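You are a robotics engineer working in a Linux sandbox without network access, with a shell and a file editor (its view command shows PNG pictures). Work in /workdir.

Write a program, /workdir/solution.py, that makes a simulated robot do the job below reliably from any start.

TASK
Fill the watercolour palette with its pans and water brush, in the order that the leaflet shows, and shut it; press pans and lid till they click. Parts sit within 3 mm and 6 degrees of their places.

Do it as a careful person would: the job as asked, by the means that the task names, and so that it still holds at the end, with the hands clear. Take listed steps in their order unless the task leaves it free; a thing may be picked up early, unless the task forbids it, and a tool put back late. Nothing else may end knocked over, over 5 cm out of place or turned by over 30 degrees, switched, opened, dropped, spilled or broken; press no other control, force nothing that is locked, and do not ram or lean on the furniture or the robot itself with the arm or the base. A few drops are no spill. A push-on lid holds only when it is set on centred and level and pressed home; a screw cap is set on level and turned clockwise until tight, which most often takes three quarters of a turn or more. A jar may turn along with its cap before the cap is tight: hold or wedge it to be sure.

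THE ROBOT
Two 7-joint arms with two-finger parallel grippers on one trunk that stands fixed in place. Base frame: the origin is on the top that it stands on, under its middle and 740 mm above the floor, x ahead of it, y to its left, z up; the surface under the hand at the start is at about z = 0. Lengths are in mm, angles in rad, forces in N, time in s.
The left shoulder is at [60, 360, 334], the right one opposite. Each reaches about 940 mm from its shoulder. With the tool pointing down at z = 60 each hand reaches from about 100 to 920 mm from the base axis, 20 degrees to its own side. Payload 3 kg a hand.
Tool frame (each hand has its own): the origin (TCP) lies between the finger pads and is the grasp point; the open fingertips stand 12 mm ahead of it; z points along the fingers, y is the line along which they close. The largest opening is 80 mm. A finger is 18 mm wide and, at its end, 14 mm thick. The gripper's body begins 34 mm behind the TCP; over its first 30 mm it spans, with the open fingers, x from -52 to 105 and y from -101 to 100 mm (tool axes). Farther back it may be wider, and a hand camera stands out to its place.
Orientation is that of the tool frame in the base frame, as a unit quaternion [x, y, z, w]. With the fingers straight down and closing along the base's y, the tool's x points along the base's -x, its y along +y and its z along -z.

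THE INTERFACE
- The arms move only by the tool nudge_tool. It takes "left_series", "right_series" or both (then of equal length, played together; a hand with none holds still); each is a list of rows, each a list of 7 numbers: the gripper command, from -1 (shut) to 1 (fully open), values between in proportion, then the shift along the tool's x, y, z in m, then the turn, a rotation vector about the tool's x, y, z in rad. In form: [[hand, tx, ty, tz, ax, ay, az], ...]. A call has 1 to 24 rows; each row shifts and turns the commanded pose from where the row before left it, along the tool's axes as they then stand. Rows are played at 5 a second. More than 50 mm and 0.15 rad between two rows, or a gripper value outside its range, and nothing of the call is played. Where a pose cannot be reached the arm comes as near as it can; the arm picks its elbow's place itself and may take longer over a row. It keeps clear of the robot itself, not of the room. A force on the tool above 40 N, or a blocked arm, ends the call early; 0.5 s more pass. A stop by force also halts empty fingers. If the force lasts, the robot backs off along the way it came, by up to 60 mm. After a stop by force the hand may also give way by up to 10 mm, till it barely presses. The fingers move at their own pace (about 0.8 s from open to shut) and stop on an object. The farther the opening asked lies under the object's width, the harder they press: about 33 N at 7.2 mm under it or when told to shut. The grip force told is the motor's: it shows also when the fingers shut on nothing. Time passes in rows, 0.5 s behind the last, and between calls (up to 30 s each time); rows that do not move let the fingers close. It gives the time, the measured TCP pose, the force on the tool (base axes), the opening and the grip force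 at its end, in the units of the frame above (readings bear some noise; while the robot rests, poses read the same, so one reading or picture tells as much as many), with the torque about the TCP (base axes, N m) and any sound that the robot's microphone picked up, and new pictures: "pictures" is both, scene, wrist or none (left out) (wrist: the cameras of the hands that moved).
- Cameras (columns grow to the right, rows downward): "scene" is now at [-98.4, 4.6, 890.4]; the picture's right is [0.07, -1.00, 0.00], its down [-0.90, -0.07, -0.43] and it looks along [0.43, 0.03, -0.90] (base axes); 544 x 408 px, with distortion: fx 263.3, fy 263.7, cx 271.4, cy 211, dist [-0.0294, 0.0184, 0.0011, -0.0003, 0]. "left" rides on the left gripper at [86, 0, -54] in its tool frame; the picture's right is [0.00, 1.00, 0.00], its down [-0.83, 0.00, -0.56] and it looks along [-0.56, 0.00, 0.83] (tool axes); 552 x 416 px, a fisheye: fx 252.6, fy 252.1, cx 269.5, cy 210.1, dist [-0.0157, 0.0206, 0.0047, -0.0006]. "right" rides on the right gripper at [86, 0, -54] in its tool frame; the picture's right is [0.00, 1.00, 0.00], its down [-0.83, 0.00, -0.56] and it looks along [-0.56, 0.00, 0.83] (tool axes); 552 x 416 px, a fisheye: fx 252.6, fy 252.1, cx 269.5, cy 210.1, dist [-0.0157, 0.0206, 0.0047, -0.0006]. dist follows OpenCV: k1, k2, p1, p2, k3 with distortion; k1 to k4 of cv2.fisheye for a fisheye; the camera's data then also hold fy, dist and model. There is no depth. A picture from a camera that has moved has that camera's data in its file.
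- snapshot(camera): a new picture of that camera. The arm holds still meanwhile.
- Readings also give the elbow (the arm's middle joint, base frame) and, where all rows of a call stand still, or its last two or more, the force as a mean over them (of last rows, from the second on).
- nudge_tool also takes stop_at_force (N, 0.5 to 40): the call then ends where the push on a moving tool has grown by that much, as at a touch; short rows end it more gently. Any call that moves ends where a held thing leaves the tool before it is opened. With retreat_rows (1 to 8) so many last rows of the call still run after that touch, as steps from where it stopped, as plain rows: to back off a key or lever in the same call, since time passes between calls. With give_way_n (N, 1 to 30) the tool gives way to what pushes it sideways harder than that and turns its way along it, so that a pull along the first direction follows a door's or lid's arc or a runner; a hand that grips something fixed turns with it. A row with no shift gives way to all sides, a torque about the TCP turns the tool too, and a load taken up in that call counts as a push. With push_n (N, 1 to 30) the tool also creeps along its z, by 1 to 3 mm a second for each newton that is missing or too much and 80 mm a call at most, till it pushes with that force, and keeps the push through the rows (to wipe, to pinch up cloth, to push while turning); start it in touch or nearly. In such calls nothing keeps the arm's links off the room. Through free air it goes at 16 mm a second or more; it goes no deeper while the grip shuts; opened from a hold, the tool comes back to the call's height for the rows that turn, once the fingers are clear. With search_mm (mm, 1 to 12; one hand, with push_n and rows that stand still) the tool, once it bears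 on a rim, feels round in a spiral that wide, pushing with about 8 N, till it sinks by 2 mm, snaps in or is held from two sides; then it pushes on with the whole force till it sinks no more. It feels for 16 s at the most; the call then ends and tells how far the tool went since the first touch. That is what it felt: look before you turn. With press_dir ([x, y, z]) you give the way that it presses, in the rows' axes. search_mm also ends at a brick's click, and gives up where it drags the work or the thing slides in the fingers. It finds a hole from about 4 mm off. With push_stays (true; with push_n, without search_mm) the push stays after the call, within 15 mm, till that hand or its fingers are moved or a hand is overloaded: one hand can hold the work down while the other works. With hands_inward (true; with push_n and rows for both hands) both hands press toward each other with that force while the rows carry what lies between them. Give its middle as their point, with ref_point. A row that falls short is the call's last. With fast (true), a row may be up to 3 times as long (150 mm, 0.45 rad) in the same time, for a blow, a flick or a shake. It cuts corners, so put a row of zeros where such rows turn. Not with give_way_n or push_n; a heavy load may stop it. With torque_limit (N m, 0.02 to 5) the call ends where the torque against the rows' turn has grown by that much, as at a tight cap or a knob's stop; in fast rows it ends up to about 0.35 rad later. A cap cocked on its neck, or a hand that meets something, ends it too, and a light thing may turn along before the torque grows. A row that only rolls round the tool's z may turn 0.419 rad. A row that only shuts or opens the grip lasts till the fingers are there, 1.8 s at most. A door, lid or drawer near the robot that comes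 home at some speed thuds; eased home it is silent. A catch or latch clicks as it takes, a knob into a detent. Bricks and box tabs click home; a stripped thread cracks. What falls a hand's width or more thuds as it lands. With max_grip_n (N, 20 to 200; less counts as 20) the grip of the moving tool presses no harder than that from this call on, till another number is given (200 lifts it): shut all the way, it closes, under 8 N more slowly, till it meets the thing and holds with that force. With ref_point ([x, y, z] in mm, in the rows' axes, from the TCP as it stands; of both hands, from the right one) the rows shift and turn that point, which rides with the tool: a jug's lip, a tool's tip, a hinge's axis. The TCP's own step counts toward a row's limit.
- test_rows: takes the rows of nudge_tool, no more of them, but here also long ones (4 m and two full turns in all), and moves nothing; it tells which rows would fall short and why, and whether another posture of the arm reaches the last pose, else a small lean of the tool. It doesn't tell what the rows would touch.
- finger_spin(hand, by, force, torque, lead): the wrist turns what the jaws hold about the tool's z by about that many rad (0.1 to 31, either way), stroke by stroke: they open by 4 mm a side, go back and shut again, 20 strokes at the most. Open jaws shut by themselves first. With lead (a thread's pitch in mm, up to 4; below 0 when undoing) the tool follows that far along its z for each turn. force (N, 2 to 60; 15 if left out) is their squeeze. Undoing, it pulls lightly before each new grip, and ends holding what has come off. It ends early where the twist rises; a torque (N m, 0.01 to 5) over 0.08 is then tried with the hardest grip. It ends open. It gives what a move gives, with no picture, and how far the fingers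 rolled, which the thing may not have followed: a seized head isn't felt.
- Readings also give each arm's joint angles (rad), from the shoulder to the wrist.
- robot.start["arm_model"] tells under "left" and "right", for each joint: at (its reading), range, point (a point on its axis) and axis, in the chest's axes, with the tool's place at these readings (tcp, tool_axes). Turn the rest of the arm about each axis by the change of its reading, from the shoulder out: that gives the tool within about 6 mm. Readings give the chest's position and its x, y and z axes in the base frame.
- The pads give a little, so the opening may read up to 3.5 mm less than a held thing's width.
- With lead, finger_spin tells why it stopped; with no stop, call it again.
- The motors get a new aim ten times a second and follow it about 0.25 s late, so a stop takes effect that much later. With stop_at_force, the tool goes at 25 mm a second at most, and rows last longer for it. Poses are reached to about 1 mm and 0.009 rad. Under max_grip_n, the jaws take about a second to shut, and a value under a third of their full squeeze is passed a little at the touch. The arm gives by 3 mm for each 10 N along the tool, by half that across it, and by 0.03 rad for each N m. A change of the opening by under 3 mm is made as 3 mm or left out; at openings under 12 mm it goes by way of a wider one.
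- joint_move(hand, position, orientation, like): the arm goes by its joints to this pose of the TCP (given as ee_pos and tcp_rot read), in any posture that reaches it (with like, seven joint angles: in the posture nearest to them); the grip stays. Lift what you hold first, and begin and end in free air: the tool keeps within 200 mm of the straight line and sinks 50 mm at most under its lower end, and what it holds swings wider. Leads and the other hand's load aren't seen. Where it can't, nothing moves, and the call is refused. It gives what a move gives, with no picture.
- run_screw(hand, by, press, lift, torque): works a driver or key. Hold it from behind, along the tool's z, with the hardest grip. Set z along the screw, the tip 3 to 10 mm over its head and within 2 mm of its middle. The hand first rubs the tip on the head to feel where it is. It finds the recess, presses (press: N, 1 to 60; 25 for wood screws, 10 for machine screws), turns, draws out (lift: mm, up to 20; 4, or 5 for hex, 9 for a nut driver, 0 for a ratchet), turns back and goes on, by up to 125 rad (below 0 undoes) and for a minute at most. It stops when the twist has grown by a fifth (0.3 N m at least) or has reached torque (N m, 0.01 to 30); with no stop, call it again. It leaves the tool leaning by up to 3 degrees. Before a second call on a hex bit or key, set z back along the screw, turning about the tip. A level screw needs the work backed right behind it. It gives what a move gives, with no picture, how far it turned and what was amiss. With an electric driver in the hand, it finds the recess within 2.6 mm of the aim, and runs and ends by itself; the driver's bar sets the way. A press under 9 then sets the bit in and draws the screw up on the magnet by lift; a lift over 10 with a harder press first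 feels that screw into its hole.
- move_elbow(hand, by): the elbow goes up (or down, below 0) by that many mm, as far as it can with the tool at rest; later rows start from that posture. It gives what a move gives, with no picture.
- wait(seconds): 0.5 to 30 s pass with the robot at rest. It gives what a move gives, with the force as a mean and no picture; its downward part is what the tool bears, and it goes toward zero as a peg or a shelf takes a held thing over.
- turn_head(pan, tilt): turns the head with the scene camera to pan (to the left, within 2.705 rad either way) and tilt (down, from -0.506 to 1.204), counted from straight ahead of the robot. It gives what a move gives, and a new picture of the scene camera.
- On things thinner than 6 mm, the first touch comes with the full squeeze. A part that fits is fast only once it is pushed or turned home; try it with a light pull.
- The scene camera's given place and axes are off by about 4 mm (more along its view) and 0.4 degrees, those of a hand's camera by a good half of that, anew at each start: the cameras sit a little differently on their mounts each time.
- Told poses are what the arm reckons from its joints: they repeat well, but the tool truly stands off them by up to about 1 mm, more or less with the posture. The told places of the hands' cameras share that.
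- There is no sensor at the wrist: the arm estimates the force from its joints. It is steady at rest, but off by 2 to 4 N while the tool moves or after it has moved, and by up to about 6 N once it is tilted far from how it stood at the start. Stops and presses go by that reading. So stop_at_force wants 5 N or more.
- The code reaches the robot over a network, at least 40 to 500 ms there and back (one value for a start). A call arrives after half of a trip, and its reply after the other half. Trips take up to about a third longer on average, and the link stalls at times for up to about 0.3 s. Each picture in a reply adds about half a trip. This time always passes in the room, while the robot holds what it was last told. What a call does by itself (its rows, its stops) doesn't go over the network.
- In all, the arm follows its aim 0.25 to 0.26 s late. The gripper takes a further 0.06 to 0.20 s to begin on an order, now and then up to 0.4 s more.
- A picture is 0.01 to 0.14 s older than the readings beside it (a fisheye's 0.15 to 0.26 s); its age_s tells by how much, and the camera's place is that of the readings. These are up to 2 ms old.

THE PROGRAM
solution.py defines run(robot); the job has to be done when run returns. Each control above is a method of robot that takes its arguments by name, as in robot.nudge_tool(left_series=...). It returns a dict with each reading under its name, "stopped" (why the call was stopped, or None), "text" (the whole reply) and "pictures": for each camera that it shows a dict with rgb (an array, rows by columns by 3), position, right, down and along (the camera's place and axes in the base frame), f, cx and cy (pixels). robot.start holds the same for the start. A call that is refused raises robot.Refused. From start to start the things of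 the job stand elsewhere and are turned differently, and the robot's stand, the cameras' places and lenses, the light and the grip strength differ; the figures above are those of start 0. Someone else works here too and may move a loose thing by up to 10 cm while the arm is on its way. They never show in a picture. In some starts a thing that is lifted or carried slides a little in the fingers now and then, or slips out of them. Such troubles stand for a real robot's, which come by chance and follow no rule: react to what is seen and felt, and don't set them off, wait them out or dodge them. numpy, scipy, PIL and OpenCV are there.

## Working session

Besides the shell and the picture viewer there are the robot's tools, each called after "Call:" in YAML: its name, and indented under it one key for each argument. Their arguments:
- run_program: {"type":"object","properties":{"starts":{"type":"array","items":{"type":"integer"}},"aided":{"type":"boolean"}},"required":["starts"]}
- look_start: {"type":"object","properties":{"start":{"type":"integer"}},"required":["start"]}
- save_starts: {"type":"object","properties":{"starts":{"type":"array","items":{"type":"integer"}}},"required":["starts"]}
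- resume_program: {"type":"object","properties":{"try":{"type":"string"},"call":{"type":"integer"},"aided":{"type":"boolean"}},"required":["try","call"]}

Start 0 reads:
t: 0.0
left_ee_pos: [373.8, 561.1, 312.7]
left_tcp_rot: [0.0, 1.0, 0.0, 0.0]
left_force: [0.0, 0.0, 0.0]
left_torque: [0.0, 0.0, 0.0]
left_gripper_width: 80.1
left_grasp_force: 0.0
left_joint angles: [-0.565, -0.522, -0.003, 2.641, -0.002, 1.023, -0.567]
left_elbow: [-12.9, 313.9, 649.2]
right_ee_pos: [484.4, 24.1, 250.1]
right_tcp_rot: [0.0, 1.0, 0.0, 0.0]
right_force: [0.0, 0.0, 0.0]
right_torque: [0.0, 0.0, 0.0]
right_gripper_width: 80.1
right_grasp_force: 0.0
right_joint angles: [0.653, 0.164, 0.086, 2.08, -0.017, 0.897, 0.749]
right_elbow: [161.0, -273.9, 631.9]
chest position: [-0.0, 0.0, 334.0]
chest axes: [[1.0, 0.0, 0.0], [0.0, 1.0, 0.0], [0.0, 0.0, 1.0]]
head pan, tilt: [0.075, 1.127]
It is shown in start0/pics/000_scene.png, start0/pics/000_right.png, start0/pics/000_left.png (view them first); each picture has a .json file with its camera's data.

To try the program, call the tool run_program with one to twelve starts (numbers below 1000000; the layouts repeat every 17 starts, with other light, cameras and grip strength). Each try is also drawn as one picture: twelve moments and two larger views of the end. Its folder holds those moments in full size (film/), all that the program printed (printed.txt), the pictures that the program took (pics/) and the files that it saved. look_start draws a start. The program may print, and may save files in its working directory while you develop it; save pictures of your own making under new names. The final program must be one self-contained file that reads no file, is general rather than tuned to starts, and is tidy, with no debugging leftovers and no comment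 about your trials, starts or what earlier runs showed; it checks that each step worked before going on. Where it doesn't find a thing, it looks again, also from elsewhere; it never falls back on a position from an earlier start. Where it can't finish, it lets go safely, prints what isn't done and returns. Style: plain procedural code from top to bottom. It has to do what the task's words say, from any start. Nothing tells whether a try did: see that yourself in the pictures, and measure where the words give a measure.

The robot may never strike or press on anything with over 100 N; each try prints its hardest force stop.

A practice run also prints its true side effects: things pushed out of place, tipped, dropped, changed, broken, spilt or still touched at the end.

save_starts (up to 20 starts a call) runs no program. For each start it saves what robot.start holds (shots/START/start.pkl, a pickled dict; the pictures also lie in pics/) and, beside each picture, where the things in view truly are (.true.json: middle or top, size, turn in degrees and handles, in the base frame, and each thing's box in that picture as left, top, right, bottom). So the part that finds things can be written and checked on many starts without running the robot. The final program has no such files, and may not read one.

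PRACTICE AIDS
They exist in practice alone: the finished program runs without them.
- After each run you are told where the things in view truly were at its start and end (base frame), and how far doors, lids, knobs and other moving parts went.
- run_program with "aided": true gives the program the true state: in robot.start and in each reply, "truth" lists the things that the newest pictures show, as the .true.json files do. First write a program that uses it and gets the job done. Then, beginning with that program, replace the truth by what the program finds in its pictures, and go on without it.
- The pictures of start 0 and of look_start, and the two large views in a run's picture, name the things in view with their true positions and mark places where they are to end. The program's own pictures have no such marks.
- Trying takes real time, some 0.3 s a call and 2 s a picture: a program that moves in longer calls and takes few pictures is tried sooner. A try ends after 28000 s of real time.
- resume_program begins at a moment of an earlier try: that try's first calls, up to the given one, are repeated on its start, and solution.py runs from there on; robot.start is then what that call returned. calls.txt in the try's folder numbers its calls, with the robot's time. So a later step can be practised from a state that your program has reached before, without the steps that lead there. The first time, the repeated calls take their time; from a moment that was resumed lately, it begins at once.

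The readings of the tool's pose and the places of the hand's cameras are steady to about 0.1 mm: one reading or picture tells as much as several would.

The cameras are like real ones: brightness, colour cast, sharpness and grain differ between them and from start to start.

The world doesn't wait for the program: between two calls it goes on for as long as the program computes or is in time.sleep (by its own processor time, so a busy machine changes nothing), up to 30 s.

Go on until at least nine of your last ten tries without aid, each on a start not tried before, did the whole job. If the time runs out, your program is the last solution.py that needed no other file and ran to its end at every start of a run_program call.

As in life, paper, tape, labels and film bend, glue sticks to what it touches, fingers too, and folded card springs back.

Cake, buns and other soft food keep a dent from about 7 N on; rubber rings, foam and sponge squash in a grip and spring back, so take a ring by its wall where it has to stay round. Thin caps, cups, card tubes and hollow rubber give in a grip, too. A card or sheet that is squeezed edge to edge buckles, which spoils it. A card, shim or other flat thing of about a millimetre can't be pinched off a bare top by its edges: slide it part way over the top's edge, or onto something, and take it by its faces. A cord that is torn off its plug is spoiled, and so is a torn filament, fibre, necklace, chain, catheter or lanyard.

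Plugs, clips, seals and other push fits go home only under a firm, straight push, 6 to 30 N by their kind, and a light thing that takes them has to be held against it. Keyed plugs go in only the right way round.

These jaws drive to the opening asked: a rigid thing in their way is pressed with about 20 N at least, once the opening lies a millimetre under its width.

```bash
cd /workdir; ls -laR . | head -50; for f in start0/pics/*.json; do echo $f; cat $f; echo; done; nproc; free -g; python3 -c "import cv2, scipy, numpy; print(cv2.__version__, scipy.__version__, numpy.__version__)"
```

```text
.:
total 16
drwxr-xr-x  4 agent agent 4096 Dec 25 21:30 .
drwxr-xr-x 22 root  root  4096 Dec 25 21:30 ..
drwxr-xr-x  2 agent agent 4096 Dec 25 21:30 pics
drwxr-xr-x  3 agent agent 4096 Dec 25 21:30 start0

./pics:
total 8
drwxr-xr-x 2 agent agent 4096 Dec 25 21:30 .
drwxr-xr-x 4 agent agent 4096 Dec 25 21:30 ..

./start0:
total 12
drwxr-xr-x 3 agent agent 4096 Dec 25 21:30 .
drwxr-xr-x 4 agent agent 4096 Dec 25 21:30 ..
drwxr-xr-x 2 agent agent 4096 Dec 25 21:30 pics

./start0/pics:
total 972
drwxr-xr-x 2 agent agent   4096 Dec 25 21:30 .
drwxr-xr-x 3 agent agent   4096 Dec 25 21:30 ..
-rw-r--r-- 1 agent agent    270 Jan  1  1970 000_left.json
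-rw-r--r-- 1 agent agent 333752 Jan  1  1970 000_left.png
-rw-r--r-- 1 agent agent    270 Jan  1  1970 000_right.json
-rw-r--r-- 1 agent agent 344138 Jan  1  1970 000_right.png
-rw-r--r-- 1 agent agent    272 Jan  1  1970 000_scene.json
-rw-r--r-- 1 agent agent 287072 Jan  1  1970 000_scene.png
start0/pics/000_left.json
{"position": [287.5, 561.2, 367.4], "right": [-0.0006, 1.0, -0.0007], "down": [0.8266, 0.001, 0.5629], "along": [0.5629, -0.0002, -0.8266], "f": 252.6, "cx": 269.5, "cy": 210.1, "fy": 252.1, "dist": [-0.0157, 0.0206, 0.0047, -0.0006], "model": "fisheye", "age_s": 0.257}
start0/pics/000_right.json
{"position": [398.2, 24.4, 304.2], "right": [-0.0001, 1.0, -0.0006], "down": [0.8269, 0.0005, 0.5622], "along": [0.5622, -0.0004, -0.8269], "f": 252.6, "cx": 269.5, "cy": 210.1, "fy": 252.1, "dist": [-0.0157, 0.0206, 0.0047, -0.0006], "model": "fisheye", "age_s": 0.184}
start0/pics/000_scene.json
{"position": [-98.4, 4.6, 890.4], "right": [0.0749, -0.9972, 0.0], "down": [-0.9006, -0.0676, -0.4294], "along": [0.4281, 0.0322, -0.9031], "f": 263.3, "cx": 271.4, "cy": 211.0, "fy": 263.7, "dist": [-0.0294, 0.0184, 0.0011, -0.0003, 0], "model": "radial", "age_s": 0.023}
2
               total        used        free      shared  buff/cache   available
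Mem:               3           0           3           0           0           3
Swap:              0           0           0
4.12.0 1.16.1 2.3.5
```

View /workdir/start0/pics/000_scene.png

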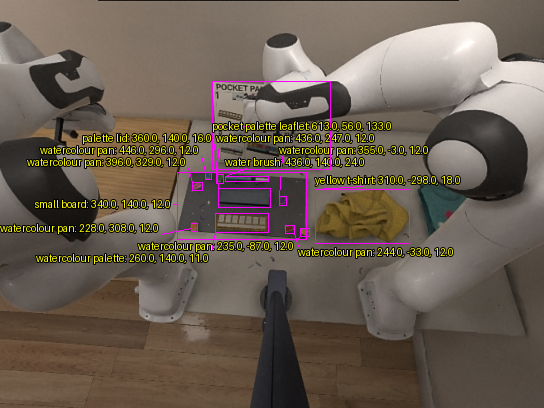

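View /workdir/start0/pics/000_right.png

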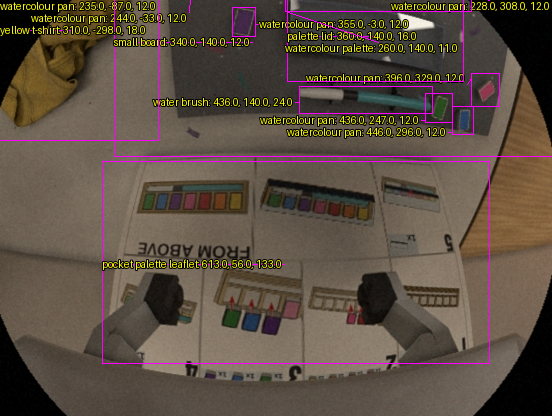

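View /workdir/start0/pics/000_left.png

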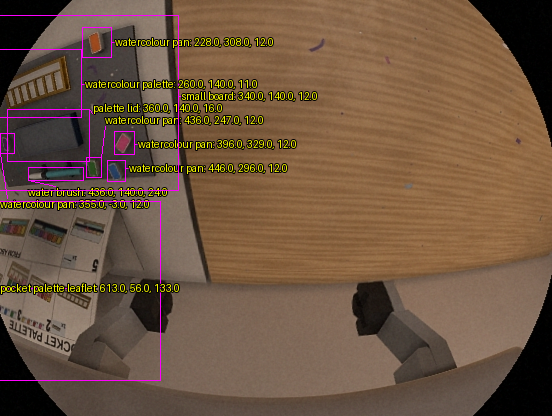

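Call:
save_starts:
  starts: [0,1,2,3,4,5,6,7,8,9,10,11,12,13,14,15,16]

```text
shots/0: start.pkl, pics/000_scene.true.json, pics/000_right.true.json, pics/000_left.true.json
shots/1: start.pkl, pics/000_scene.true.json, pics/000_right.true.json, pics/000_left.true.json
shots/2: start.pkl, pics/000_scene.true.json, pics/000_right.true.json, pics/000_left.true.json
shots/3: start.pkl, pics/000_scene.true.json, pics/000_right.true.json, pics/000_left.true.json
shots/4: start.pkl, pics/000_scene.true.json, pics/000_right.true.json, pics/000_left.true.json
shots/5: start.pkl, pics/000_scene.true.json, pics/000_right.true.json, pics/000_left.true.json
shots/6: start.pkl, pics/000_scene.true.json, pics/000_right.true.json, pics/000_left.true.json
shots/7: start.pkl, pics/000_scene.true.json, pics/000_right.true.json, pics/000_left.true.json
shots/8: start.pkl, pics/000_scene.true.json, pics/000_right.true.json, pics/000_left.true.json
shots/9: start.pkl, pics/000_scene.true.json, pics/000_right.true.json, pics/000_left.true.json
shots/10: start.pkl, pics/000_scene.true.json, pics/000_right.true.json, pics/000_left.true.json
shots/11: start.pkl, pics/000_scene.true.json, pics/000_right.true.json, pics/000_left.true.json
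shots/12: start.pkl, pics/000_scene.true.json, pics/000_right.true.json, pics/000_left.true.json
shots/13: start.pkl, pics/000_scene.true.json, pics/000_right.true.json, pics/000_left.true.json
shots/14: start.pkl, pics/000_scene.true.json, pics/000_right.true.json, pics/000_left.true.json
shots/15: start.pkl, pics/000_scene.true.json, pics/000_right.true.json, pics/000_left.true.json
shots/16: start.pkl, pics/000_scene.true.json, pics/000_right.true.json, pics/000_left.true.json
```

```bash
cd /workdir; ls -R shots/0; cat shots/0/pics/000_scene.true.json; python3 -c "
import pickle
s=pickle.load(open('shots/0/start.pkl','rb'))
for k,v in s.items():
    if k=='pictures':
        for c,p in v.items(): print(c,{a:(b if a!='rgb' else b.shape) for a,b in p.items()})
    else: print(k,repr(v))
"; pip list 2>/dev/null
```

```text
shots/0:
pics
start.pkl

shots/0/pics:
000_left.json
000_left.png
000_left.true.json
000_right.json
000_right.png
000_right.true.json
000_scene.json
000_scene.png
000_scene.true.json
{"time_s": 0.0, "things": [{"name": "water brush", "centre": [436.0, 140.0, 24.0], "size": [12.0, 12.0, 166.0], "yaw": -180.0, "tilt": 90, "foot_top_z": [17.0, 31.0], "box": [225, 176, 268, 181]}, {"name": "watercolour pan", "centre": [235.0, -87.0, 12.0], "size": [19.0, 30.0, 12.0], "yaw": 156.0, "tilt": 0, "foot_top_z": [6.0, 18.0], "box": [300, 228, 309, 236]}, {"name": "watercolour pan", "centre": [228.0, 308.0, 12.0], "size": [19.0, 30.0, 12.0], "yaw": 96.0, "tilt": 0, "foot_top_z": [6.0, 18.0], "box": [191, 223, 197, 231]}, {"name": "watercolour pan", "centre": [244.0, -33.0, 12.0], "size": [19.0, 30.0, 12.0], "yaw": -159.0, "tilt": 0, "foot_top_z": [6.0, 18.0], "box": [285, 225, 294, 233]}, {"name": "watercolour pan", "centre": [396.0, 329.0, 12.0], "size": [19.0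, 30.0, 12.0], "yaw": -135.0, "tilt": 0, "foot_top_z": [6.0, 18.0], "box": [192, 182, 202, 190]}, {"name": "watercolour pan", "centre": [355.0, -3.0, 12.0], "size": [19.0, 30.0, 12.0], "yaw": -105.0, "tilt": 0, "foot_top_z": [6.0, 18.0], "box": [279, 196, 286, 205]}, {"name": "watercolour pan", "centre": [446.0, 296.0, 12.0], "size": [19.0, 30.0, 12.0], "yaw": 103.0, "tilt": 0, "foot_top_z": [6.0, 18.0], "box": [205, 172, 211, 179]}, {"name": "watercolour pan", "centre": [436.0, 247.0, 12.0], "size": [19.0, 30.0, 12.0], "yaw": -98.0, "tilt": 0, "foot_top_z": [6.0, 18.0], "box": [216, 174, 223, 183]}, {"name": "palette lid", "centre": [360.0, 140.0, 16.0], "size": [188.0, 60.0, 20.0], "yaw": -90.0, "tilt": 0, "foot_top_z": [6.0, 26.0], "box": [218, 188, 270, 207]}, {"name": "pocket palette leaflet", "centre": [613.0, 56.0, 133.0], "size": [420.0, 193.0, 265.0], "yaw": -91.0, "tilt": 0, "foot_top_z": [0.0, 265.0], "box": [212, 81, 330, 169]}, {"name": "small board", "centre": [340.0, 140.0, 12.0], "size": [460.0, 250.0, 23.0], "yaw": -90.0, "tilt": 0, "foot_top_z": [0.0, 23.0], "box": [177, 172, 306, 239]}, {"name": "watercolour palette", "centre": [260.0, 140.0, 11.0], "size": [188.0, 60.0, 10.0], "yaw": -90.0, "tilt": 0, "foot_top_z": [6.0, 16.0], "box": [215, 213, 268, 232]}, {"name": "yellow t-shirt", "centre": [310.0, -298.0, 18.0], "corners": [[234.0, -126.0, 24.0], [255.0, -427.0, 8.0], [431.0, -385.0, 13.0], [345.0, -166.0, 29.0]], "top_z": 61.0, "own_corners": [[355.0, -234.0, 1.0], [324.0, -174.0, 2.0], [250.0, -244.0, 44.0], [391.0, -228.0, 16.0]], "lies_open": 0.29, "neck": [318.0, -383.0, 34.0], "box": [315, 189, 409, 243]}]}stopped None
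text 't: 0.0\nleft_ee_pos: [373.8, 561.1, 312.7]\nleft_tcp_rot: [0.0, 1.0, 0.0, 0.0]\nleft_force: [0.0, 0.0, 0.0]\nleft_torque: [0.0, 0.0, 0.0]\nleft_gripper_width: 80.1\nleft_grasp_force: 0.0\nleft_joint angles: [-0.565, -0.522, -0.003, 2.641, -0.002, 1.023, -0.567]\nleft_elbow: [-12.9, 313.9, 649.2]\nright_ee_pos: [484.4, 24.1, 250.1]\nright_tcp_rot: [0.0, 1.0, 0.0, 0.0]\nright_force: [0.0, 0.0, 0.0]\nright_torque: [0.0, 0.0, 0.0]\nright_gripper_width: 80.1\nright_grasp_force: 0.0\nright_joint angles: [0.653, 0.164, 0.086, 2.08, -0.017, 0.897, 0.749]\nright_elbow: [161.0, -273.9, 631.9]\nchest position: [-0.0, 0.0, 334.0]\nchest axes: [[1.0, 0.0, 0.0], [0.0, 1.0, 0.0], [0.0, 0.0, 1.0]]\nhead pan, tilt: [0.075, 1.127]'
t 0.0
left_ee_pos [373.8, 561.1, 312.7]
left_tcp_rot [0.0, 1.0, 0.0, 0.0]
left_force [0.0, 0.0, 0.0]
left_torque [0.0, 0.0, 0.0]
left_gripper_width 80.1
left_grasp_force 0.0
left_joint angles [-0.565, -0.522, -0.003, 2.641, -0.002, 1.023, -0.567]
left_elbow [-12.9, 313.9, 649.2]
right_ee_pos [484.4, 24.1, 250.1]
right_tcp_rot [0.0, 1.0, 0.0, 0.0]
right_force [0.0, 0.0, 0.0]
right_torque [0.0, 0.0, 0.0]
right_gripper_width 80.1
right_grasp_force 0.0
right_joint angles [0.653, 0.164, 0.086, 2.08, -0.017, 0.897, 0.749]
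right_elbow [161.0, -273.9, 631.9]
chest position [-0.0, 0.0, 334.0]
chest axes [[1.0, 0.0, 0.0], [0.0, 1.0, 0.0], [0.0, 0.0, 1.0]]
head pan, tilt [0.075, 1.127]
scene {'position': array([-98.4,   4.6, 890.4]), 'right': array([ 0.0749, -0.9972,  0.    ]), 'down': array([-0.9006, -0.0676, -0.4294]), 'along': array([ 0.4281,  0.0322, -0.9031]), 'f': 263.3, 'cx': 271.4, 'cy': 211.0, 'fy': 263.7, 'dist': array([-0.0294,  0.0184,  0.0011, -0.0003,  0.    ]), 'model': 'radial', 'age_s': 0.023, 'rgb': (408, 544, 3)}
right {'position': array([398.2,  24.4, 304.2]), 'right': array([-1.e-04,  1.e+00, -6.e-04]), 'down': array([8.269e-01, 5.000e-04, 5.622e-01]), 'along': array([ 5.622e-01, -4.000e-04, -8.269e-01]), 'f': 252.6, 'cx': 269.5, 'cy': 210.1, 'fy': 252.1, 'dist': array([-0.0157,  0.0206,  0.0047, -0.0006]), 'model': 'fisheye', 'age_s': 0.184, 'rgb': (416, 552, 3)}
left {'position': array([287.5, 561.2, 367.4]), 'right': array([-6.e-04,  1.e+00, -7.e-04]), 'down': array([0.8266, 0.001 , 0.5629]), 'along': array([ 5.629e-01, -2.000e-04, -8.266e-01]), 'f': 252.6, 'cx': 269.5, 'cy': 210.1, 'fy': 252.1, 'dist': array([-0.0157,  0.0206,  0.0047, -0.0006]), 'model': 'fisheye', 'age_s': 0.257, 'rgb': (416, 552, 3)}
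arm_model {'left': {'at': [-0.56584, -0.52255, -0.00436, 2.64033, -0.00175, 1.02329, -0.56776], 'range': [[-2.86234, 2.86234], [-1.72788, 1.72788], [-2.86234, 2.86234], [0.10472, 3.03687], [-2.86234, 2.86234], [-0.57596, 3.12414], [-3.64774, 2.07694]], 'point': [[60.0, 360.0, 0.0], [60.0, 360.0, 0.0], [-73.1, 275.5, 273.9], [-13.0, 314.1, 315.0], [299.5, 513.8, 185.8], [299.5, 513.8, 185.8], [373.8, 561.2, 78.8]], 'axis': [[0.0, 0.0, -1.0], [-0.5361, 0.8442, 0.0], [0.4213, 0.2676, -0.8665], [-0.5392, 0.8422, -0.0021], [-0.7199, -0.4596, 0.5201], [-0.5384, 0.8427, -0.0007], [-0.0008, 0.0003, 1.0]], 'slides': [False, False, False, False, False, False, False], 'tcp': [373.8, 561.1, -21.2], 'tool_axes': [[-1.0, -0.0008, -0.0008], [-0.0008, 1.0, -0.0003], [0.0008, -0.0003, -1.0]]}, 'right': {'at': [0.65223, 0.16424, 0.08552, 2.08078, -0.01815, 0.89745, 0.74787], 'range': [[-2.86234, 2.86234], [-1.72788, 1.72788], [-2.86234, 2.86234], [0.10472, 3.03687], [-2.86234, 2.86234], [-0.57596, 3.12414], [-3.64774, 2.07694]], 'point': [[60.0, -360.0, 0.0], [60.0, -360.0, 0.0], [101.1, -328.6, 311.8], [161.2, -273.8, 298.3], [420.0, -35.8, 123.3], [420.0, -35.8, 123.3], [484.5, 24.1, 16.3]], 'axis': [[0.0, 0.0, 1.0], [-0.607, 0.7947, 0.0], [0.1299, 0.0992, 0.9865], [-0.6718, 0.7406, 0.014], [0.573, 0.5316, -0.6237], [-0.6802, 0.733, -0.0002], [0.0, -0.0003, -1.0]], 'slides': [False, False, False, False, False, False, False], 'tcp': [484.5, 24.0, -83.7], 'tool_axes': [[-1.0, -0.0001, 0.0], [-0.0001, 1.0, -0.0003], [0.0, -0.0003, -1.0]]}}
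```

```bash
cd /workdir; cat > dump.py <<'E'
import json,pickle,glob
for s in range(17):
    st=pickle.load(open(f'shots/{s}/start.pkl','rb'))
    th={}
    T=[]
    for c in ['scene','right','left']:
        for t in json.load(open(f'shots/{s}/pics/000_{c}.true.json'))['things']:
            k=(t['name'],tuple(t['centre']))
            if k not in th: th[k]=t
    print('==',s,st['left_ee_pos'],st['right_ee_pos'],st['head pan, tilt'],st['pictures']['scene']['position'],st['chest position'])
    for k,t in sorted(th.items()):
        print('   ',t['name'],t['centre'],t.get('size'),t.get('yaw'),t.get('tilt'),t.get('foot_top_z'))
E
python3 dump.py
python3 - <<'E'
import pickle,numpy as np
from PIL import Image
ims=[pickle.load(open(f'/workdir/shots/{s}/start.pkl','rb'))['pictures']['scene']['rgb'] for s in range(17)]
for k in range(2):
    sel=ims[k*9:k*9+9]
    while len(sel)<9: sel.append(np.zeros_like(ims[0]))
    Image.fromarray(np.vstack([np.hstack(sel[i*3:i*3+3]) for i in range(3)])).save(f'/tmp/scene{k}.png')
E
```

```text
== 0 [373.8, 561.1, 312.7] [484.4, 24.1, 250.1] [0.075, 1.127] [-98.4   4.6 890.4] [-0.0, 0.0, 334.0]
    palette lid [360.0, 140.0, 16.0] [188.0, 60.0, 20.0] -90.0 0 [6.0, 26.0]
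    pocket palette leaflet [613.0, 56.0, 133.0] [420.0, 193.0, 265.0] -91.0 0 [0.0, 265.0]
    small board [340.0, 140.0, 12.0] [460.0, 250.0, 23.0] -90.0 0 [0.0, 23.0]
    water brush [436.0, 140.0, 24.0] [12.0, 12.0, 166.0] -180.0 90 [17.0, 31.0]
    watercolour palette [260.0, 140.0, 11.0] [188.0, 60.0, 10.0] -90.0 0 [6.0, 16.0]
    watercolour pan [228.0, 308.0, 12.0] [19.0, 30.0, 12.0] 96.0 0 [6.0, 18.0]
    watercolour pan [235.0, -87.0, 12.0] [19.0, 30.0, 12.0] 156.0 0 [6.0, 18.0]
    watercolour pan [244.0, -33.0, 12.0] [19.0, 30.0, 12.0] -159.0 0 [6.0, 18.0]
    watercolour pan [355.0, -3.0, 12.0] [19.0, 30.0, 12.0] -105.0 0 [6.0, 18.0]
    watercolour pan [396.0, 329.0, 12.0] [19.0, 30.0, 12.0] -135.0 0 [6.0, 18.0]
    watercolour pan [436.0, 247.0, 12.0] [19.0, 30.0, 12.0] -98.0 0 [6.0, 18.0]
    watercolour pan [446.0, 296.0, 12.0] [19.0, 30.0, 12.0] 103.0 0 [6.0, 18.0]
    yellow t-shirt [310.0, -298.0, 18.0] None None None None
== 1 [314.3, 470.3, 330.6] [530.6, 76.5, 318.2] [0.595, 1.093] [-107.    36.   892.5] [0.1, -0.0, 334.1]
    palette lid [360.0, 240.0, 16.0] [188.0, 60.0, 20.0] -90.0 0 [6.0, 26.0]
    pocket palette leaflet [613.0, 212.0, 133.0] [420.0, 193.0, 265.0] -91.0 0 [0.0, 265.0]
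    small board [340.0, 240.0, 12.0] [460.0, 250.0, 23.0] -90.0 0 [0.0, 23.0]
    water brush [436.0, 240.0, 24.0] [12.0, 12.0, 166.0] -180.0 90 [17.0, 31.0]
    watercolour palette [260.0, 240.0, 11.0] [188.0, 60.0, 10.0] -90.0 0 [6.0, 16.0]
    watercolour pan [267.0, -1.0, 9.0] [19.0, 30.0, 12.0] 176.0 14 [0.0, 19.0]
    watercolour pan [281.0, 371.0, 12.0] [19.0, 30.0, 12.0] 175.0 0 [6.0, 18.0]
    watercolour pan [281.0, 434.0, 12.0] [19.0, 30.0, 12.0] 51.0 0 [6.0, 18.0]
    watercolour pan [343.0, 71.0, 12.0] [19.0, 30.0, 12.0] -151.0 0 [6.0, 18.0]
    watercolour pan [375.0, 426.0, 12.0] [19.0, 30.0, 12.0] -139.0 0 [6.0, 18.0]
    watercolour pan [402.0, 483.0, 9.0] [19.0, 30.0, 12.0] -64.0 27 [0.0, 19.0]
    watercolour pan [464.0, 386.0, 12.0] [19.0, 30.0, 12.0] 164.0 0 [6.0, 18.0]
== 2 [464.8, 494.2, 290.6] [601.2, 90.1, 261.8] [0.344, 1.112] [-100.9   21.1  891.3] [-0.1, -0.0, 334.0]
    palette lid [360.0, 190.0, 16.0] [188.0, 60.0, 20.0] -90.0 0 [6.0, 26.0]
    pocket palette leaflet [612.0, 202.0, 133.0] [420.0, 193.0, 265.0] -90.0 0 [0.0, 265.0]
    small board [340.0, 190.0, 12.0] [460.0, 250.0, 23.0] -90.0 0 [0.0, 23.0]
    water brush [436.0, 190.0, 24.0] [12.0, 12.0, 166.0] -180.0 90 [17.0, 31.0]
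    watercolour palette [260.0, 190.0, 11.0] [188.0, 60.0, 10.0] -90.0 0 [6.0, 16.0]
    watercolour pan [199.0, 312.0, 10.0] [19.0, 30.0, 12.0] -175.0 90 [0.0, 19.0]
    watercolour pan [206.0, -16.0, 10.0] [19.0, 30.0, 12.0] 66.0 14 [0.0, 20.0]
    watercolour pan [244.0, 47.0, 12.0] [19.0, 30.0, 12.0] -19.0 0 [6.0, 18.0]
    watercolour pan [363.0, -20.0, 12.0] [19.0, 30.0, 12.0] -12.0 0 [6.0, 18.0]
    watercolour pan [374.0, 69.0, 12.0] [19.0, 30.0, 12.0] 95.0 0 [6.0, 18.0]
    watercolour pan [399.0, 322.0, 12.0] [19.0, 30.0, 12.0] -20.0 0 [6.0, 18.0]
    watercolour pan [475.0, 310.0, 10.0] [19.0, 30.0, 12.0] 37.0 15 [0.0, 20.0]
== 3 [442.5, 505.7, 330.1] [485.1, 17.2, 275.0] [0.424, 1.105] [-102.2   26.   891.7] [0.0, 0.0, 334.0]
    palette lid [360.0, 190.0, 16.0] [188.0, 60.0, 20.0] -90.0 0 [6.0, 26.0]
    pocket palette leaflet [619.0, 188.0, 133.0] [420.0, 193.0, 265.0] -88.0 0 [0.0, 265.0]
    small board [340.0, 190.0, 12.0] [460.0, 250.0, 23.0] -90.0 0 [0.0, 23.0]
    water brush [436.0, 190.0, 24.0] [12.0, 12.0, 166.0] -180.0 90 [17.0, 31.0]
    watercolour palette [260.0, 190.0, 11.0] [188.0, 60.0, 10.0] -90.0 0 [6.0, 16.0]
    watercolour pan [237.0, 349.0, 12.0] [19.0, 30.0, 12.0] 24.0 0 [6.0, 18.0]
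    watercolour pan [253.0, 429.0, 10.0] [19.0, 30.0, 12.0] -74.0 27 [0.0, 20.0]
    watercolour pan [264.0, 0.0, 12.0] [19.0, 30.0, 12.0] 58.0 0 [6.0, 18.0]
    watercolour pan [318.0, 49.0, 12.0] [19.0, 30.0, 12.0] -74.0 0 [6.0, 18.0]
    watercolour pan [321.0, -52.0, 9.0] [19.0, 30.0, 12.0] -6.0 14 [0.0, 19.0]
    watercolour pan [369.0, 379.0, 12.0] [19.0, 30.0, 12.0] 41.0 0 [6.0, 18.0]
    watercolour pan [460.0, 25.0, 12.0] [19.0, 30.0, 12.0] -108.0 0 [6.0, 18.0]
    yellow t-shirt [310.0, -248.0, 18.0] None None None None
== 4 [381.6, 552.9, 256.3] [555.6, 69.3, 334.0] [0.347, 1.084] [-99.1  22.  893.1] [-0.0, 0.0, 334.0]
    palette lid [360.0, 190.0, 16.0] [188.0, 60.0, 20.0] -90.0 0 [6.0, 26.0]
    pocket palette leaflet [612.0, 109.0, 133.0] [420.0, 193.0, 265.0] -92.0 0 [0.0, 265.0]
    small board [340.0, 190.0, 12.0] [460.0, 250.0, 23.0] -90.0 0 [0.0, 23.0]
    water brush [436.0, 190.0, 24.0] [12.0, 12.0, 166.0] -180.0 90 [17.0, 31.0]
    watercolour pan [226.0, -1.0, 12.0] [19.0, 30.0, 12.0] -1.0 0 [6.0, 18.0]
    watercolour pan [261.0, 56.0, 12.0] [19.0, 30.0, 12.0] 62.0 0 [6.0, 18.0]
    watercolour pan [398.0, 360.0, 12.0] [19.0, 30.0, 12.0] 168.0 0 [6.0, 18.0]
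    watercolour pan [404.0, 419.0, 12.0] [19.0, 30.0, 12.0] 57.0 0 [6.0, 18.0]
    watercolour pan [412.0, -50.0, 10.0] [19.0, 30.0, 12.0] 28.0 14 [0.0, 20.0]
    watercolour pan [420.0, 32.0, 12.0] [19.0, 30.0, 12.0] 114.0 0 [6.0, 18.0]
    watercolour pan [476.0, 98.0, 10.0] [19.0, 30.0, 12.0] 125.0 13 [0.0, 19.0]
== 5 [367.1, 461.5, 294.9] [578.2, 78.5, 309.3] [0.538, 1.056] [-102.7   34.1  894.9] [0.1, 0.1, 334.0]
    palette lid [360.0, 390.0, 16.0] [188.0, 60.0, 20.0] -90.0 0 [6.0, 26.0]
    pocket palette leaflet [600.0, 311.0, 133.0] [420.0, 193.0, 265.0] -93.0 0 [0.0, 265.0]
    small board [340.0, 390.0, 12.0] [460.0, 250.0, 23.0] -90.0 0 [0.0, 23.0]
    water brush [436.0, 390.0, 24.0] [12.0, 12.0, 166.0] -180.0 90 [17.0, 31.0]
    watercolour palette [260.0, 390.0, 11.0] [188.0, 60.0, 10.0] -90.0 0 [6.0, 16.0]
    watercolour pan [203.0, 552.0, 9.0] [19.0, 30.0, 12.0] 22.0 27 [0.0, 19.0]
    watercolour pan [206.0, 193.0, 10.0] [19.0, 30.0, 12.0] 67.0 14 [0.0, 20.0]
    watercolour pan [287.0, 213.0, 12.0] [19.0, 30.0, 12.0] 153.0 0 [6.0, 18.0]
    watercolour pan [415.0, 562.0, 12.0] [19.0, 30.0, 12.0] -131.0 0 [6.0, 18.0]
    watercolour pan [439.0, 212.0, 12.0] [19.0, 30.0, 12.0] 83.0 0 [6.0, 18.0]
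    watercolour pan [449.0, 511.0, 12.0] [19.0, 30.0, 12.0] 148.0 0 [6.0, 18.0]
    watercolour pan [462.0, 572.0, 12.0] [19.0, 30.0, 12.0] -15.0 0 [6.0, 18.0]
    yellow t-shirt [310.0, -48.0, 18.0] None None None None
== 6 [446.9, 474.4, 266.3] [516.5, 91.4, 262.3] [0.463, 1.089] [-102.3   28.8  892.8] [-0.1, -0.0, 334.1]
    palette lid [360.0, 190.0, 16.0] [188.0, 60.0, 20.0] -90.0 0 [6.0, 26.0]
    pocket palette leaflet [610.0, 152.0, 133.0] [420.0, 193.0, 265.0] -86.0 0 [0.0, 265.0]
    small board [340.0, 190.0, 12.0] [460.0, 250.0, 23.0] -90.0 0 [0.0, 23.0]
    water brush [436.0, 190.0, 24.0] [12.0, 12.0, 166.0] -180.0 90 [17.0, 31.0]
    watercolour palette [260.0, 190.0, 11.0] [188.0, 60.0, 10.0] -90.0 0 [6.0, 16.0]
    watercolour pan [199.0, 376.0, 10.0] [19.0, 30.0, 12.0] 174.0 90 [0.0, 19.0]
    watercolour pan [223.0, 53.0, 12.0] [19.0, 30.0, 12.0] -100.0 0 [6.0, 18.0]
    watercolour pan [294.0, 404.0, 12.0] [19.0, 30.0, 12.0] 100.0 0 [6.0, 18.0]
    watercolour pan [298.0, -49.0, 9.0] [19.0, 30.0, 12.0] -102.0 28 [0.0, 19.0]
    watercolour pan [389.0, 339.0, 12.0] [19.0, 30.0, 12.0] 156.0 0 [6.0, 18.0]
    watercolour pan [454.0, 316.0, 12.0] [19.0, 30.0, 12.0] -127.0 0 [6.0, 18.0]
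    watercolour pan [457.0, 374.0, 12.0] [19.0, 30.0, 12.0] -65.0 0 [6.0, 18.0]
== 7 [371.3, 550.7, 263.4] [520.0, 33.1, 257.2] [0.475, 1.054] [-100.5   30.4  895.1] [-0.1, -0.0, 334.1]
    palette lid [360.0, 290.0, 16.0] [188.0, 60.0, 20.0] -90.0 0 [6.0, 26.0]
    pocket palette leaflet [612.0, 232.0, 133.0] [420.0, 193.0, 265.0] -87.0 0 [0.0, 265.0]
    small board [340.0, 290.0, 12.0] [460.0, 250.0, 23.0] -90.0 0 [0.0, 23.0]
    water brush [436.0, 290.0, 24.0] [12.0, 12.0, 166.0] -180.0 90 [17.0, 31.0]
    watercolour palette [260.0, 290.0, 11.0] [188.0, 60.0, 10.0] -90.0 0 [6.0, 16.0]
    watercolour pan [208.0, 433.0, 10.0] [19.0, 30.0, 12.0] -176.0 26 [0.0, 20.0]
    watercolour pan [224.0, 113.0, 12.0] [19.0, 30.0, 12.0] -61.0 0 [6.0, 18.0]
    watercolour pan [326.0, 479.0, 12.0] [19.0, 30.0, 12.0] -156.0 0 [6.0, 18.0]
    watercolour pan [347.0, 116.0, 12.0] [19.0, 30.0, 12.0] -38.0 0 [6.0, 18.0]
    watercolour pan [358.0, 531.0, 10.0] [19.0, 30.0, 12.0] 170.0 14 [0.0, 19.0]
    watercolour pan [420.0, 135.0, 12.0] [19.0, 30.0, 12.0] 166.0 0 [6.0, 18.0]
    watercolour pan [454.0, 53.0, 10.0] [19.0, 30.0, 12.0] -24.0 16 [0.0, 21.0]
    yellow t-shirt [310.0, -148.0, 18.0] None None None None
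== 8 [332.1, 453.5, 311.4] [485.0, 15.7, 263.2] [0.066, 1.005] [-90.1   4.6 898.4] [0.1, 0.0, 334.0]
    palette lid [310.0, 140.0, 16.0] [188.0, 60.0, 20.0] -90.0 0 [6.0, 26.0]
    pocket palette leaflet [582.0, 82.0, 133.0] [420.0, 193.0, 265.0] -90.0 0 [0.0, 265.0]
    small board [290.0, 140.0, 12.0] [460.0, 250.0, 23.0] -90.0 0 [0.0, 23.0]
    water brush [386.0, 140.0, 24.0] [12.0, 12.0, 166.0] -180.0 90 [17.0, 31.0]
    watercolour palette [210.0, 140.0, 11.0] [188.0, 60.0, 10.0] -90.0 0 [6.0, 16.0]
    watercolour pan [188.0, -47.0, 12.0] [19.0, 30.0, 12.0] 27.0 0 [6.0, 18.0]
    watercolour pan [203.0, 265.0, 12.0] [19.0, 30.0, 12.0] -175.0 0 [6.0, 18.0]
    watercolour pan [238.0, 303.0, 12.0] [19.0, 30.0, 12.0] 11.0 0 [6.0, 18.0]
    watercolour pan [296.0, 295.0, 12.0] [19.0, 30.0, 12.0] -23.0 0 [6.0, 18.0]
    watercolour pan [327.0, 13.0, 12.0] [19.0, 30.0, 12.0] 180.0 0 [6.0, 18.0]
    watercolour pan [381.0, -17.0, 12.0] [19.0, 30.0, 12.0] 56.0 0 [6.0, 18.0]
    watercolour pan [402.0, 288.0, 12.0] [19.0, 30.0, 12.0] 111.0 0 [6.0, 18.0]
== 9 [336.0, 423.6, 298.1] [621.7, 44.6, 319.2] [0.386, 1.089] [-100.4   24.3  892.7] [-0.2, -0.1, 334.1]
    palette lid [360.0, 240.0, 16.0] [188.0, 60.0, 20.0] -90.0 0 [6.0, 26.0]
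    pocket palette leaflet [620.0, 181.0, 133.0] [420.0, 193.0, 265.0] -87.0 0 [0.0, 265.0]
    small board [340.0, 240.0, 12.0] [460.0, 250.0, 23.0] -90.0 0 [0.0, 23.0]
    water brush [436.0, 240.0, 24.0] [12.0, 12.0, 166.0] -180.0 90 [17.0, 31.0]
    watercolour palette [260.0, 240.0, 11.0] [188.0, 60.0, 10.0] -90.0 0 [6.0, 16.0]
    watercolour pan [220.0, 41.0, 12.0] [19.0, 30.0, 12.0] -45.0 0 [6.0, 18.0]
    watercolour pan [281.0, 80.0, 12.0] [19.0, 30.0, 12.0] 143.0 0 [6.0, 18.0]
    watercolour pan [346.0, 389.0, 12.0] [19.0, 30.0, 12.0] 37.0 0 [6.0, 18.0]
    watercolour pan [349.0, 466.0, 12.0] [19.0, 30.0, 12.0] -176.0 0 [6.0, 18.0]
    watercolour pan [379.0, 103.0, 12.0] [19.0, 30.0, 12.0] 68.0 0 [6.0, 18.0]
    watercolour pan [460.0, 105.0, 12.0] [19.0, 30.0, 12.0] 86.0 0 [6.0, 18.0]
    watercolour pan [463.0, 382.0, 12.0] [19.0, 30.0, 12.0] 113.0 0 [6.0, 18.0]
== 10 [360.8, 432.1, 270.3] [556.8, 61.6, 337.6] [0.682, 0.883] [-100.    48.6  907.4] [-0.0, 0.2, 334.0]
    palette lid [360.0, 390.0, 16.0] [188.0, 60.0, 20.0] -90.0 0 [6.0, 26.0]
    pocket palette leaflet [614.0, 348.0, 133.0] [420.0, 193.0, 265.0] -88.0 0 [0.0, 265.0]
    small board [340.0, 390.0, 12.0] [460.0, 250.0, 23.0] -90.0 0 [0.0, 23.0]
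    water brush [436.0, 390.0, 24.0] [12.0, 12.0, 166.0] -180.0 90 [17.0, 31.0]
    watercolour palette [260.0, 390.0, 11.0] [188.0, 60.0, 10.0] -90.0 0 [6.0, 16.0]
    watercolour pan [203.0, 523.0, 9.0] [19.0, 30.0, 12.0] -162.0 26 [0.0, 19.0]
    watercolour pan [223.0, 576.0, 12.0] [19.0, 30.0, 12.0] -29.0 0 [6.0, 18.0]
    watercolour pan [439.0, 190.0, 12.0] [19.0, 30.0, 12.0] 55.0 0 [6.0, 18.0]
    watercolour pan [442.0, 589.0, 12.0] [19.0, 30.0, 12.0] 29.0 0 [6.0, 18.0]
    watercolour pan [455.0, 275.0, 12.0] [19.0, 30.0, 12.0] -80.0 0 [6.0, 18.0]
    watercolour pan [472.0, 400.0, 10.0] [19.0, 30.0, 12.0] 4.0 30 [0.0, 19.0]
    watercolour pan [476.0, 513.0, 9.0] [19.0, 30.0, 12.0] 101.0 14 [0.0, 19.0]
    yellow t-shirt [310.0, -48.0, 18.0] None None None None
== 11 [386.4, 520.2, 348.0] [578.5, 86.2, 274.4] [0.721, 1.03] [-108.6   45.2  896.8] [-0.1, -0.1, 334.0]
    palette lid [360.0, 390.0, 16.0] [188.0, 60.0, 20.0] -90.0 0 [6.0, 26.0]
    pocket palette leaflet [619.0, 364.0, 133.0] [420.0, 193.0, 265.0] -92.0 0 [0.0, 265.0]
    small board [340.0, 390.0, 12.0] [460.0, 250.0, 23.0] -90.0 0 [0.0, 23.0]
    water brush [436.0, 390.0, 24.0] [12.0, 12.0, 166.0] -180.0 90 [17.0, 31.0]
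    watercolour palette [260.0, 390.0, 11.0] [188.0, 60.0, 10.0] -90.0 0 [6.0, 16.0]
    watercolour pan [219.0, 176.0, 12.0] [19.0, 30.0, 12.0] -105.0 0 [6.0, 18.0]
    watercolour pan [220.0, 597.0, 12.0] [19.0, 30.0, 12.0] 52.0 0 [6.0, 18.0]
    watercolour pan [307.0, 590.0, 12.0] [19.0, 30.0, 12.0] -46.0 0 [6.0, 18.0]
    watercolour pan [363.0, 578.0, 12.0] [19.0, 30.0, 12.0] 36.0 0 [6.0, 18.0]
    watercolour pan [390.0, 268.0, 12.0] [19.0, 30.0, 12.0] -101.0 0 [6.0, 18.0]
    watercolour pan [441.0, 198.0, 12.0] [19.0, 30.0, 12.0] -82.0 0 [6.0, 18.0]
    watercolour pan [475.0, 415.0, 10.0] [19.0, 30.0, 12.0] -161.0 30 [0.0, 19.0]
    yellow t-shirt [310.0, -48.0, 18.0] None None None None
== 12 [418.0, 535.4, 350.2] [554.0, 81.1, 345.1] [0.529, 1.079] [-103.8   32.8  893.4] [0.0, -0.1, 333.9]
    palette lid [360.0, 190.0, 16.0] [188.0, 60.0, 20.0] -90.0 0 [6.0, 26.0]
    pocket palette leaflet [620.0, 108.0, 133.0] [420.0, 193.0, 265.0] -92.0 0 [0.0, 265.0]
    small board [340.0, 190.0, 12.0] [460.0, 250.0, 23.0] -90.0 0 [0.0, 23.0]
    water brush [436.0, 190.0, 24.0] [12.0, 12.0, 166.0] -180.0 90 [17.0, 31.0]
    watercolour pan [242.0, 419.0, 12.0] [19.0, 30.0, 12.0] -35.0 0 [6.0, 18.0]
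    watercolour pan [269.0, 347.0, 12.0] [19.0, 30.0, 12.0] 81.0 0 [6.0, 18.0]
    watercolour pan [308.0, 423.0, 11.0] [19.0, 30.0, 12.0] -164.0 21 [0.0, 23.0]
    watercolour pan [321.0, 21.0, 12.0] [19.0, 30.0, 12.0] -32.0 0 [6.0, 18.0]
    watercolour pan [373.0, 40.0, 12.0] [19.0, 30.0, 12.0] -96.0 0 [6.0, 18.0]
    watercolour pan [382.0, 337.0, 12.0] [19.0, 30.0, 12.0] 178.0 0 [6.0, 18.0]
    watercolour pan [426.0, 329.0, 12.0] [19.0, 30.0, 12.0] -131.0 0 [6.0, 18.0]
== 13 [428.7, 517.0, 242.4] [538.1, 77.5, 299.8] [0.201, 1.119] [-98.9  12.4 890.9] [-0.1, 0.0, 334.1]
    palette lid [310.0, 140.0, 16.0] [188.0, 60.0, 20.0] -90.0 0 [6.0, 26.0]
    pocket palette leaflet [558.0, 104.0, 133.0] [420.0, 193.0, 265.0] -88.0 0 [0.0, 265.0]
    small board [290.0, 140.0, 12.0] [460.0, 250.0, 23.0] -90.0 0 [0.0, 23.0]
    water brush [386.0, 140.0, 24.0] [12.0, 12.0, 166.0] -180.0 90 [17.0, 31.0]
    watercolour palette [210.0, 140.0, 11.0] [188.0, 60.0, 10.0] -90.0 0 [6.0, 16.0]
    watercolour pan [155.0, 161.0, 6.0] [19.0, 30.0, 12.0] -179.0 0 [0.0, 12.0]
    watercolour pan [207.0, -22.0, 12.0] [19.0, 30.0, 12.0] 83.0 0 [6.0, 18.0]
    watercolour pan [234.0, -79.0, 12.0] [19.0, 30.0, 12.0] 101.0 0 [6.0, 18.0]
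    watercolour pan [318.0, -64.0, 12.0] [19.0, 30.0, 12.0] 95.0 0 [6.0, 18.0]
    watercolour pan [327.0, 257.0, 12.0] [19.0, 30.0, 12.0] 90.0 0 [6.0, 18.0]
    watercolour pan [333.0, 306.0, 12.0] [19.0, 30.0, 12.0] 77.0 0 [6.0, 18.0]
    watercolour pan [426.0, 271.0, 6.0] [19.0, 30.0, 12.0] -3.0 0 [0.0, 12.0]
== 14 [342.6, 467.4, 281.0] [545.2, 75.1, 257.4] [0.703, 0.925] [-102.9   48.4  904.2] [-0.1, -0.2, 333.9]
    palette lid [360.0, 390.0, 16.0] [188.0, 60.0, 20.0] -90.0 0 [6.0, 26.0]
    pocket palette leaflet [621.0, 417.0, 133.0] [420.0, 193.0, 265.0] -88.0 0 [0.0, 265.0]
    small board [340.0, 390.0, 12.0] [460.0, 250.0, 23.0] -90.0 0 [0.0, 23.0]
    water brush [436.0, 390.0, 24.0] [12.0, 12.0, 166.0] -180.0 90 [17.0, 31.0]
    watercolour palette [260.0, 390.0, 11.0] [188.0, 60.0, 10.0] -90.0 0 [6.0, 16.0]
    watercolour pan [227.0, 592.0, 12.0] [19.0, 30.0, 12.0] 21.0 0 [6.0, 18.0]
    watercolour pan [253.0, 257.0, 12.0] [19.0, 30.0, 12.0] -42.0 0 [6.0, 18.0]
    watercolour pan [310.0, 172.0, 12.0] [19.0, 30.0, 12.0] 25.0 0 [6.0, 18.0]
    watercolour pan [325.0, 528.0, 12.0] [19.0, 30.0, 12.0] -175.0 0 [6.0, 18.0]
    watercolour pan [397.0, 553.0, 12.0] [19.0, 30.0, 12.0] -61.0 0 [6.0, 18.0]
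    watercolour pan [400.0, 219.0, 12.0] [19.0, 30.0, 12.0] 107.0 0 [6.0, 18.0]
    watercolour pan [477.0, 376.0, 9.0] [19.0, 30.0, 12.0] -61.0 13 [0.0, 19.0]
    yellow t-shirt [310.0, -48.0, 18.0] None None None None
== 15 [370.3, 490.1, 324.4] [548.5, 110.8, 337.6] [0.361, 1.082] [-99.3  22.8 893.2] [-0.1, -0.1, 334.0]
    palette lid [360.0, 190.0, 16.0] [188.0, 60.0, 20.0] -90.0 0 [6.0, 26.0]
    pocket palette leaflet [604.0, 219.0, 133.0] [420.0, 193.0, 265.0] -90.0 0 [0.0, 265.0]
    small board [340.0, 190.0, 12.0] [460.0, 250.0, 23.0] -90.0 0 [0.0, 23.0]
    water brush [436.0, 190.0, 24.0] [12.0, 12.0, 166.0] -180.0 90 [17.0, 31.0]
    watercolour palette [260.0, 190.0, 11.0] [188.0, 60.0, 10.0] -90.0 0 [6.0, 16.0]
    watercolour pan [283.0, 57.0, 12.0] [19.0, 30.0, 12.0] 113.0 0 [6.0, 18.0]
    watercolour pan [283.0, 336.0, 12.0] [19.0, 30.0, 12.0] 99.0 0 [6.0, 18.0]
    watercolour pan [295.0, -51.0, 9.0] [19.0, 30.0, 12.0] -132.0 13 [0.0, 19.0]
    watercolour pan [386.0, 372.0, 12.0] [19.0, 30.0, 12.0] -78.0 0 [6.0, 18.0]
    watercolour pan [445.0, 309.0, 12.0] [19.0, 30.0, 12.0] -107.0 0 [6.0, 18.0]
    watercolour pan [445.0, 363.0, 12.0] [19.0, 30.0, 12.0] -73.0 0 [6.0, 18.0]
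    watercolour pan [476.0, 45.0, 9.0] [19.0, 30.0, 12.0] -97.0 14 [0.0, 19.0]
== 16 [430.9, 516.1, 344.0] [607.3, 91.9, 293.5] [0.377, 1.033] [-96.6  25.1 896.5] [-0.1, 0.2, 334.3]
    palette lid [360.0, 290.0, 16.0] [188.0, 60.0, 20.0] -90.0 0 [6.0, 26.0]
    pocket palette leaflet [602.0, 276.0, 133.0] [420.0, 193.0, 265.0] -96.0 0 [0.0, 265.0]
    small board [340.0, 290.0, 12.0] [460.0, 250.0, 23.0] -90.0 0 [0.0, 23.0]
    water brush [436.0, 290.0, 24.0] [12.0, 12.0, 166.0] -180.0 90 [17.0, 31.0]
    watercolour palette [260.0, 290.0, 11.0] [188.0, 60.0, 10.0] -90.0 0 [6.0, 16.0]
    watercolour pan [204.0, 507.0, 9.0] [19.0, 30.0, 12.0] 145.0 14 [0.0, 19.0]
    watercolour pan [219.0, 68.0, 12.0] [19.0, 30.0, 12.0] -60.0 0 [6.0, 18.0]
    watercolour pan [264.0, 162.0, 12.0] [19.0, 30.0, 12.0] 21.0 0 [6.0, 18.0]
    watercolour pan [287.0, 473.0, 12.0] [19.0, 30.0, 12.0] -93.0 0 [6.0, 18.0]
    watercolour pan [362.0, 52.0, 10.0] [19.0, 30.0, 12.0] 126.0 16 [0.0, 20.0]
    watercolour pan [368.0, 487.0, 12.0] [19.0, 30.0, 12.0] 160.0 0 [6.0, 18.0]
    watercolour pan [394.0, 422.0, 12.0] [19.0, 30.0, 12.0] -88.0 0 [6.0, 18.0]
```

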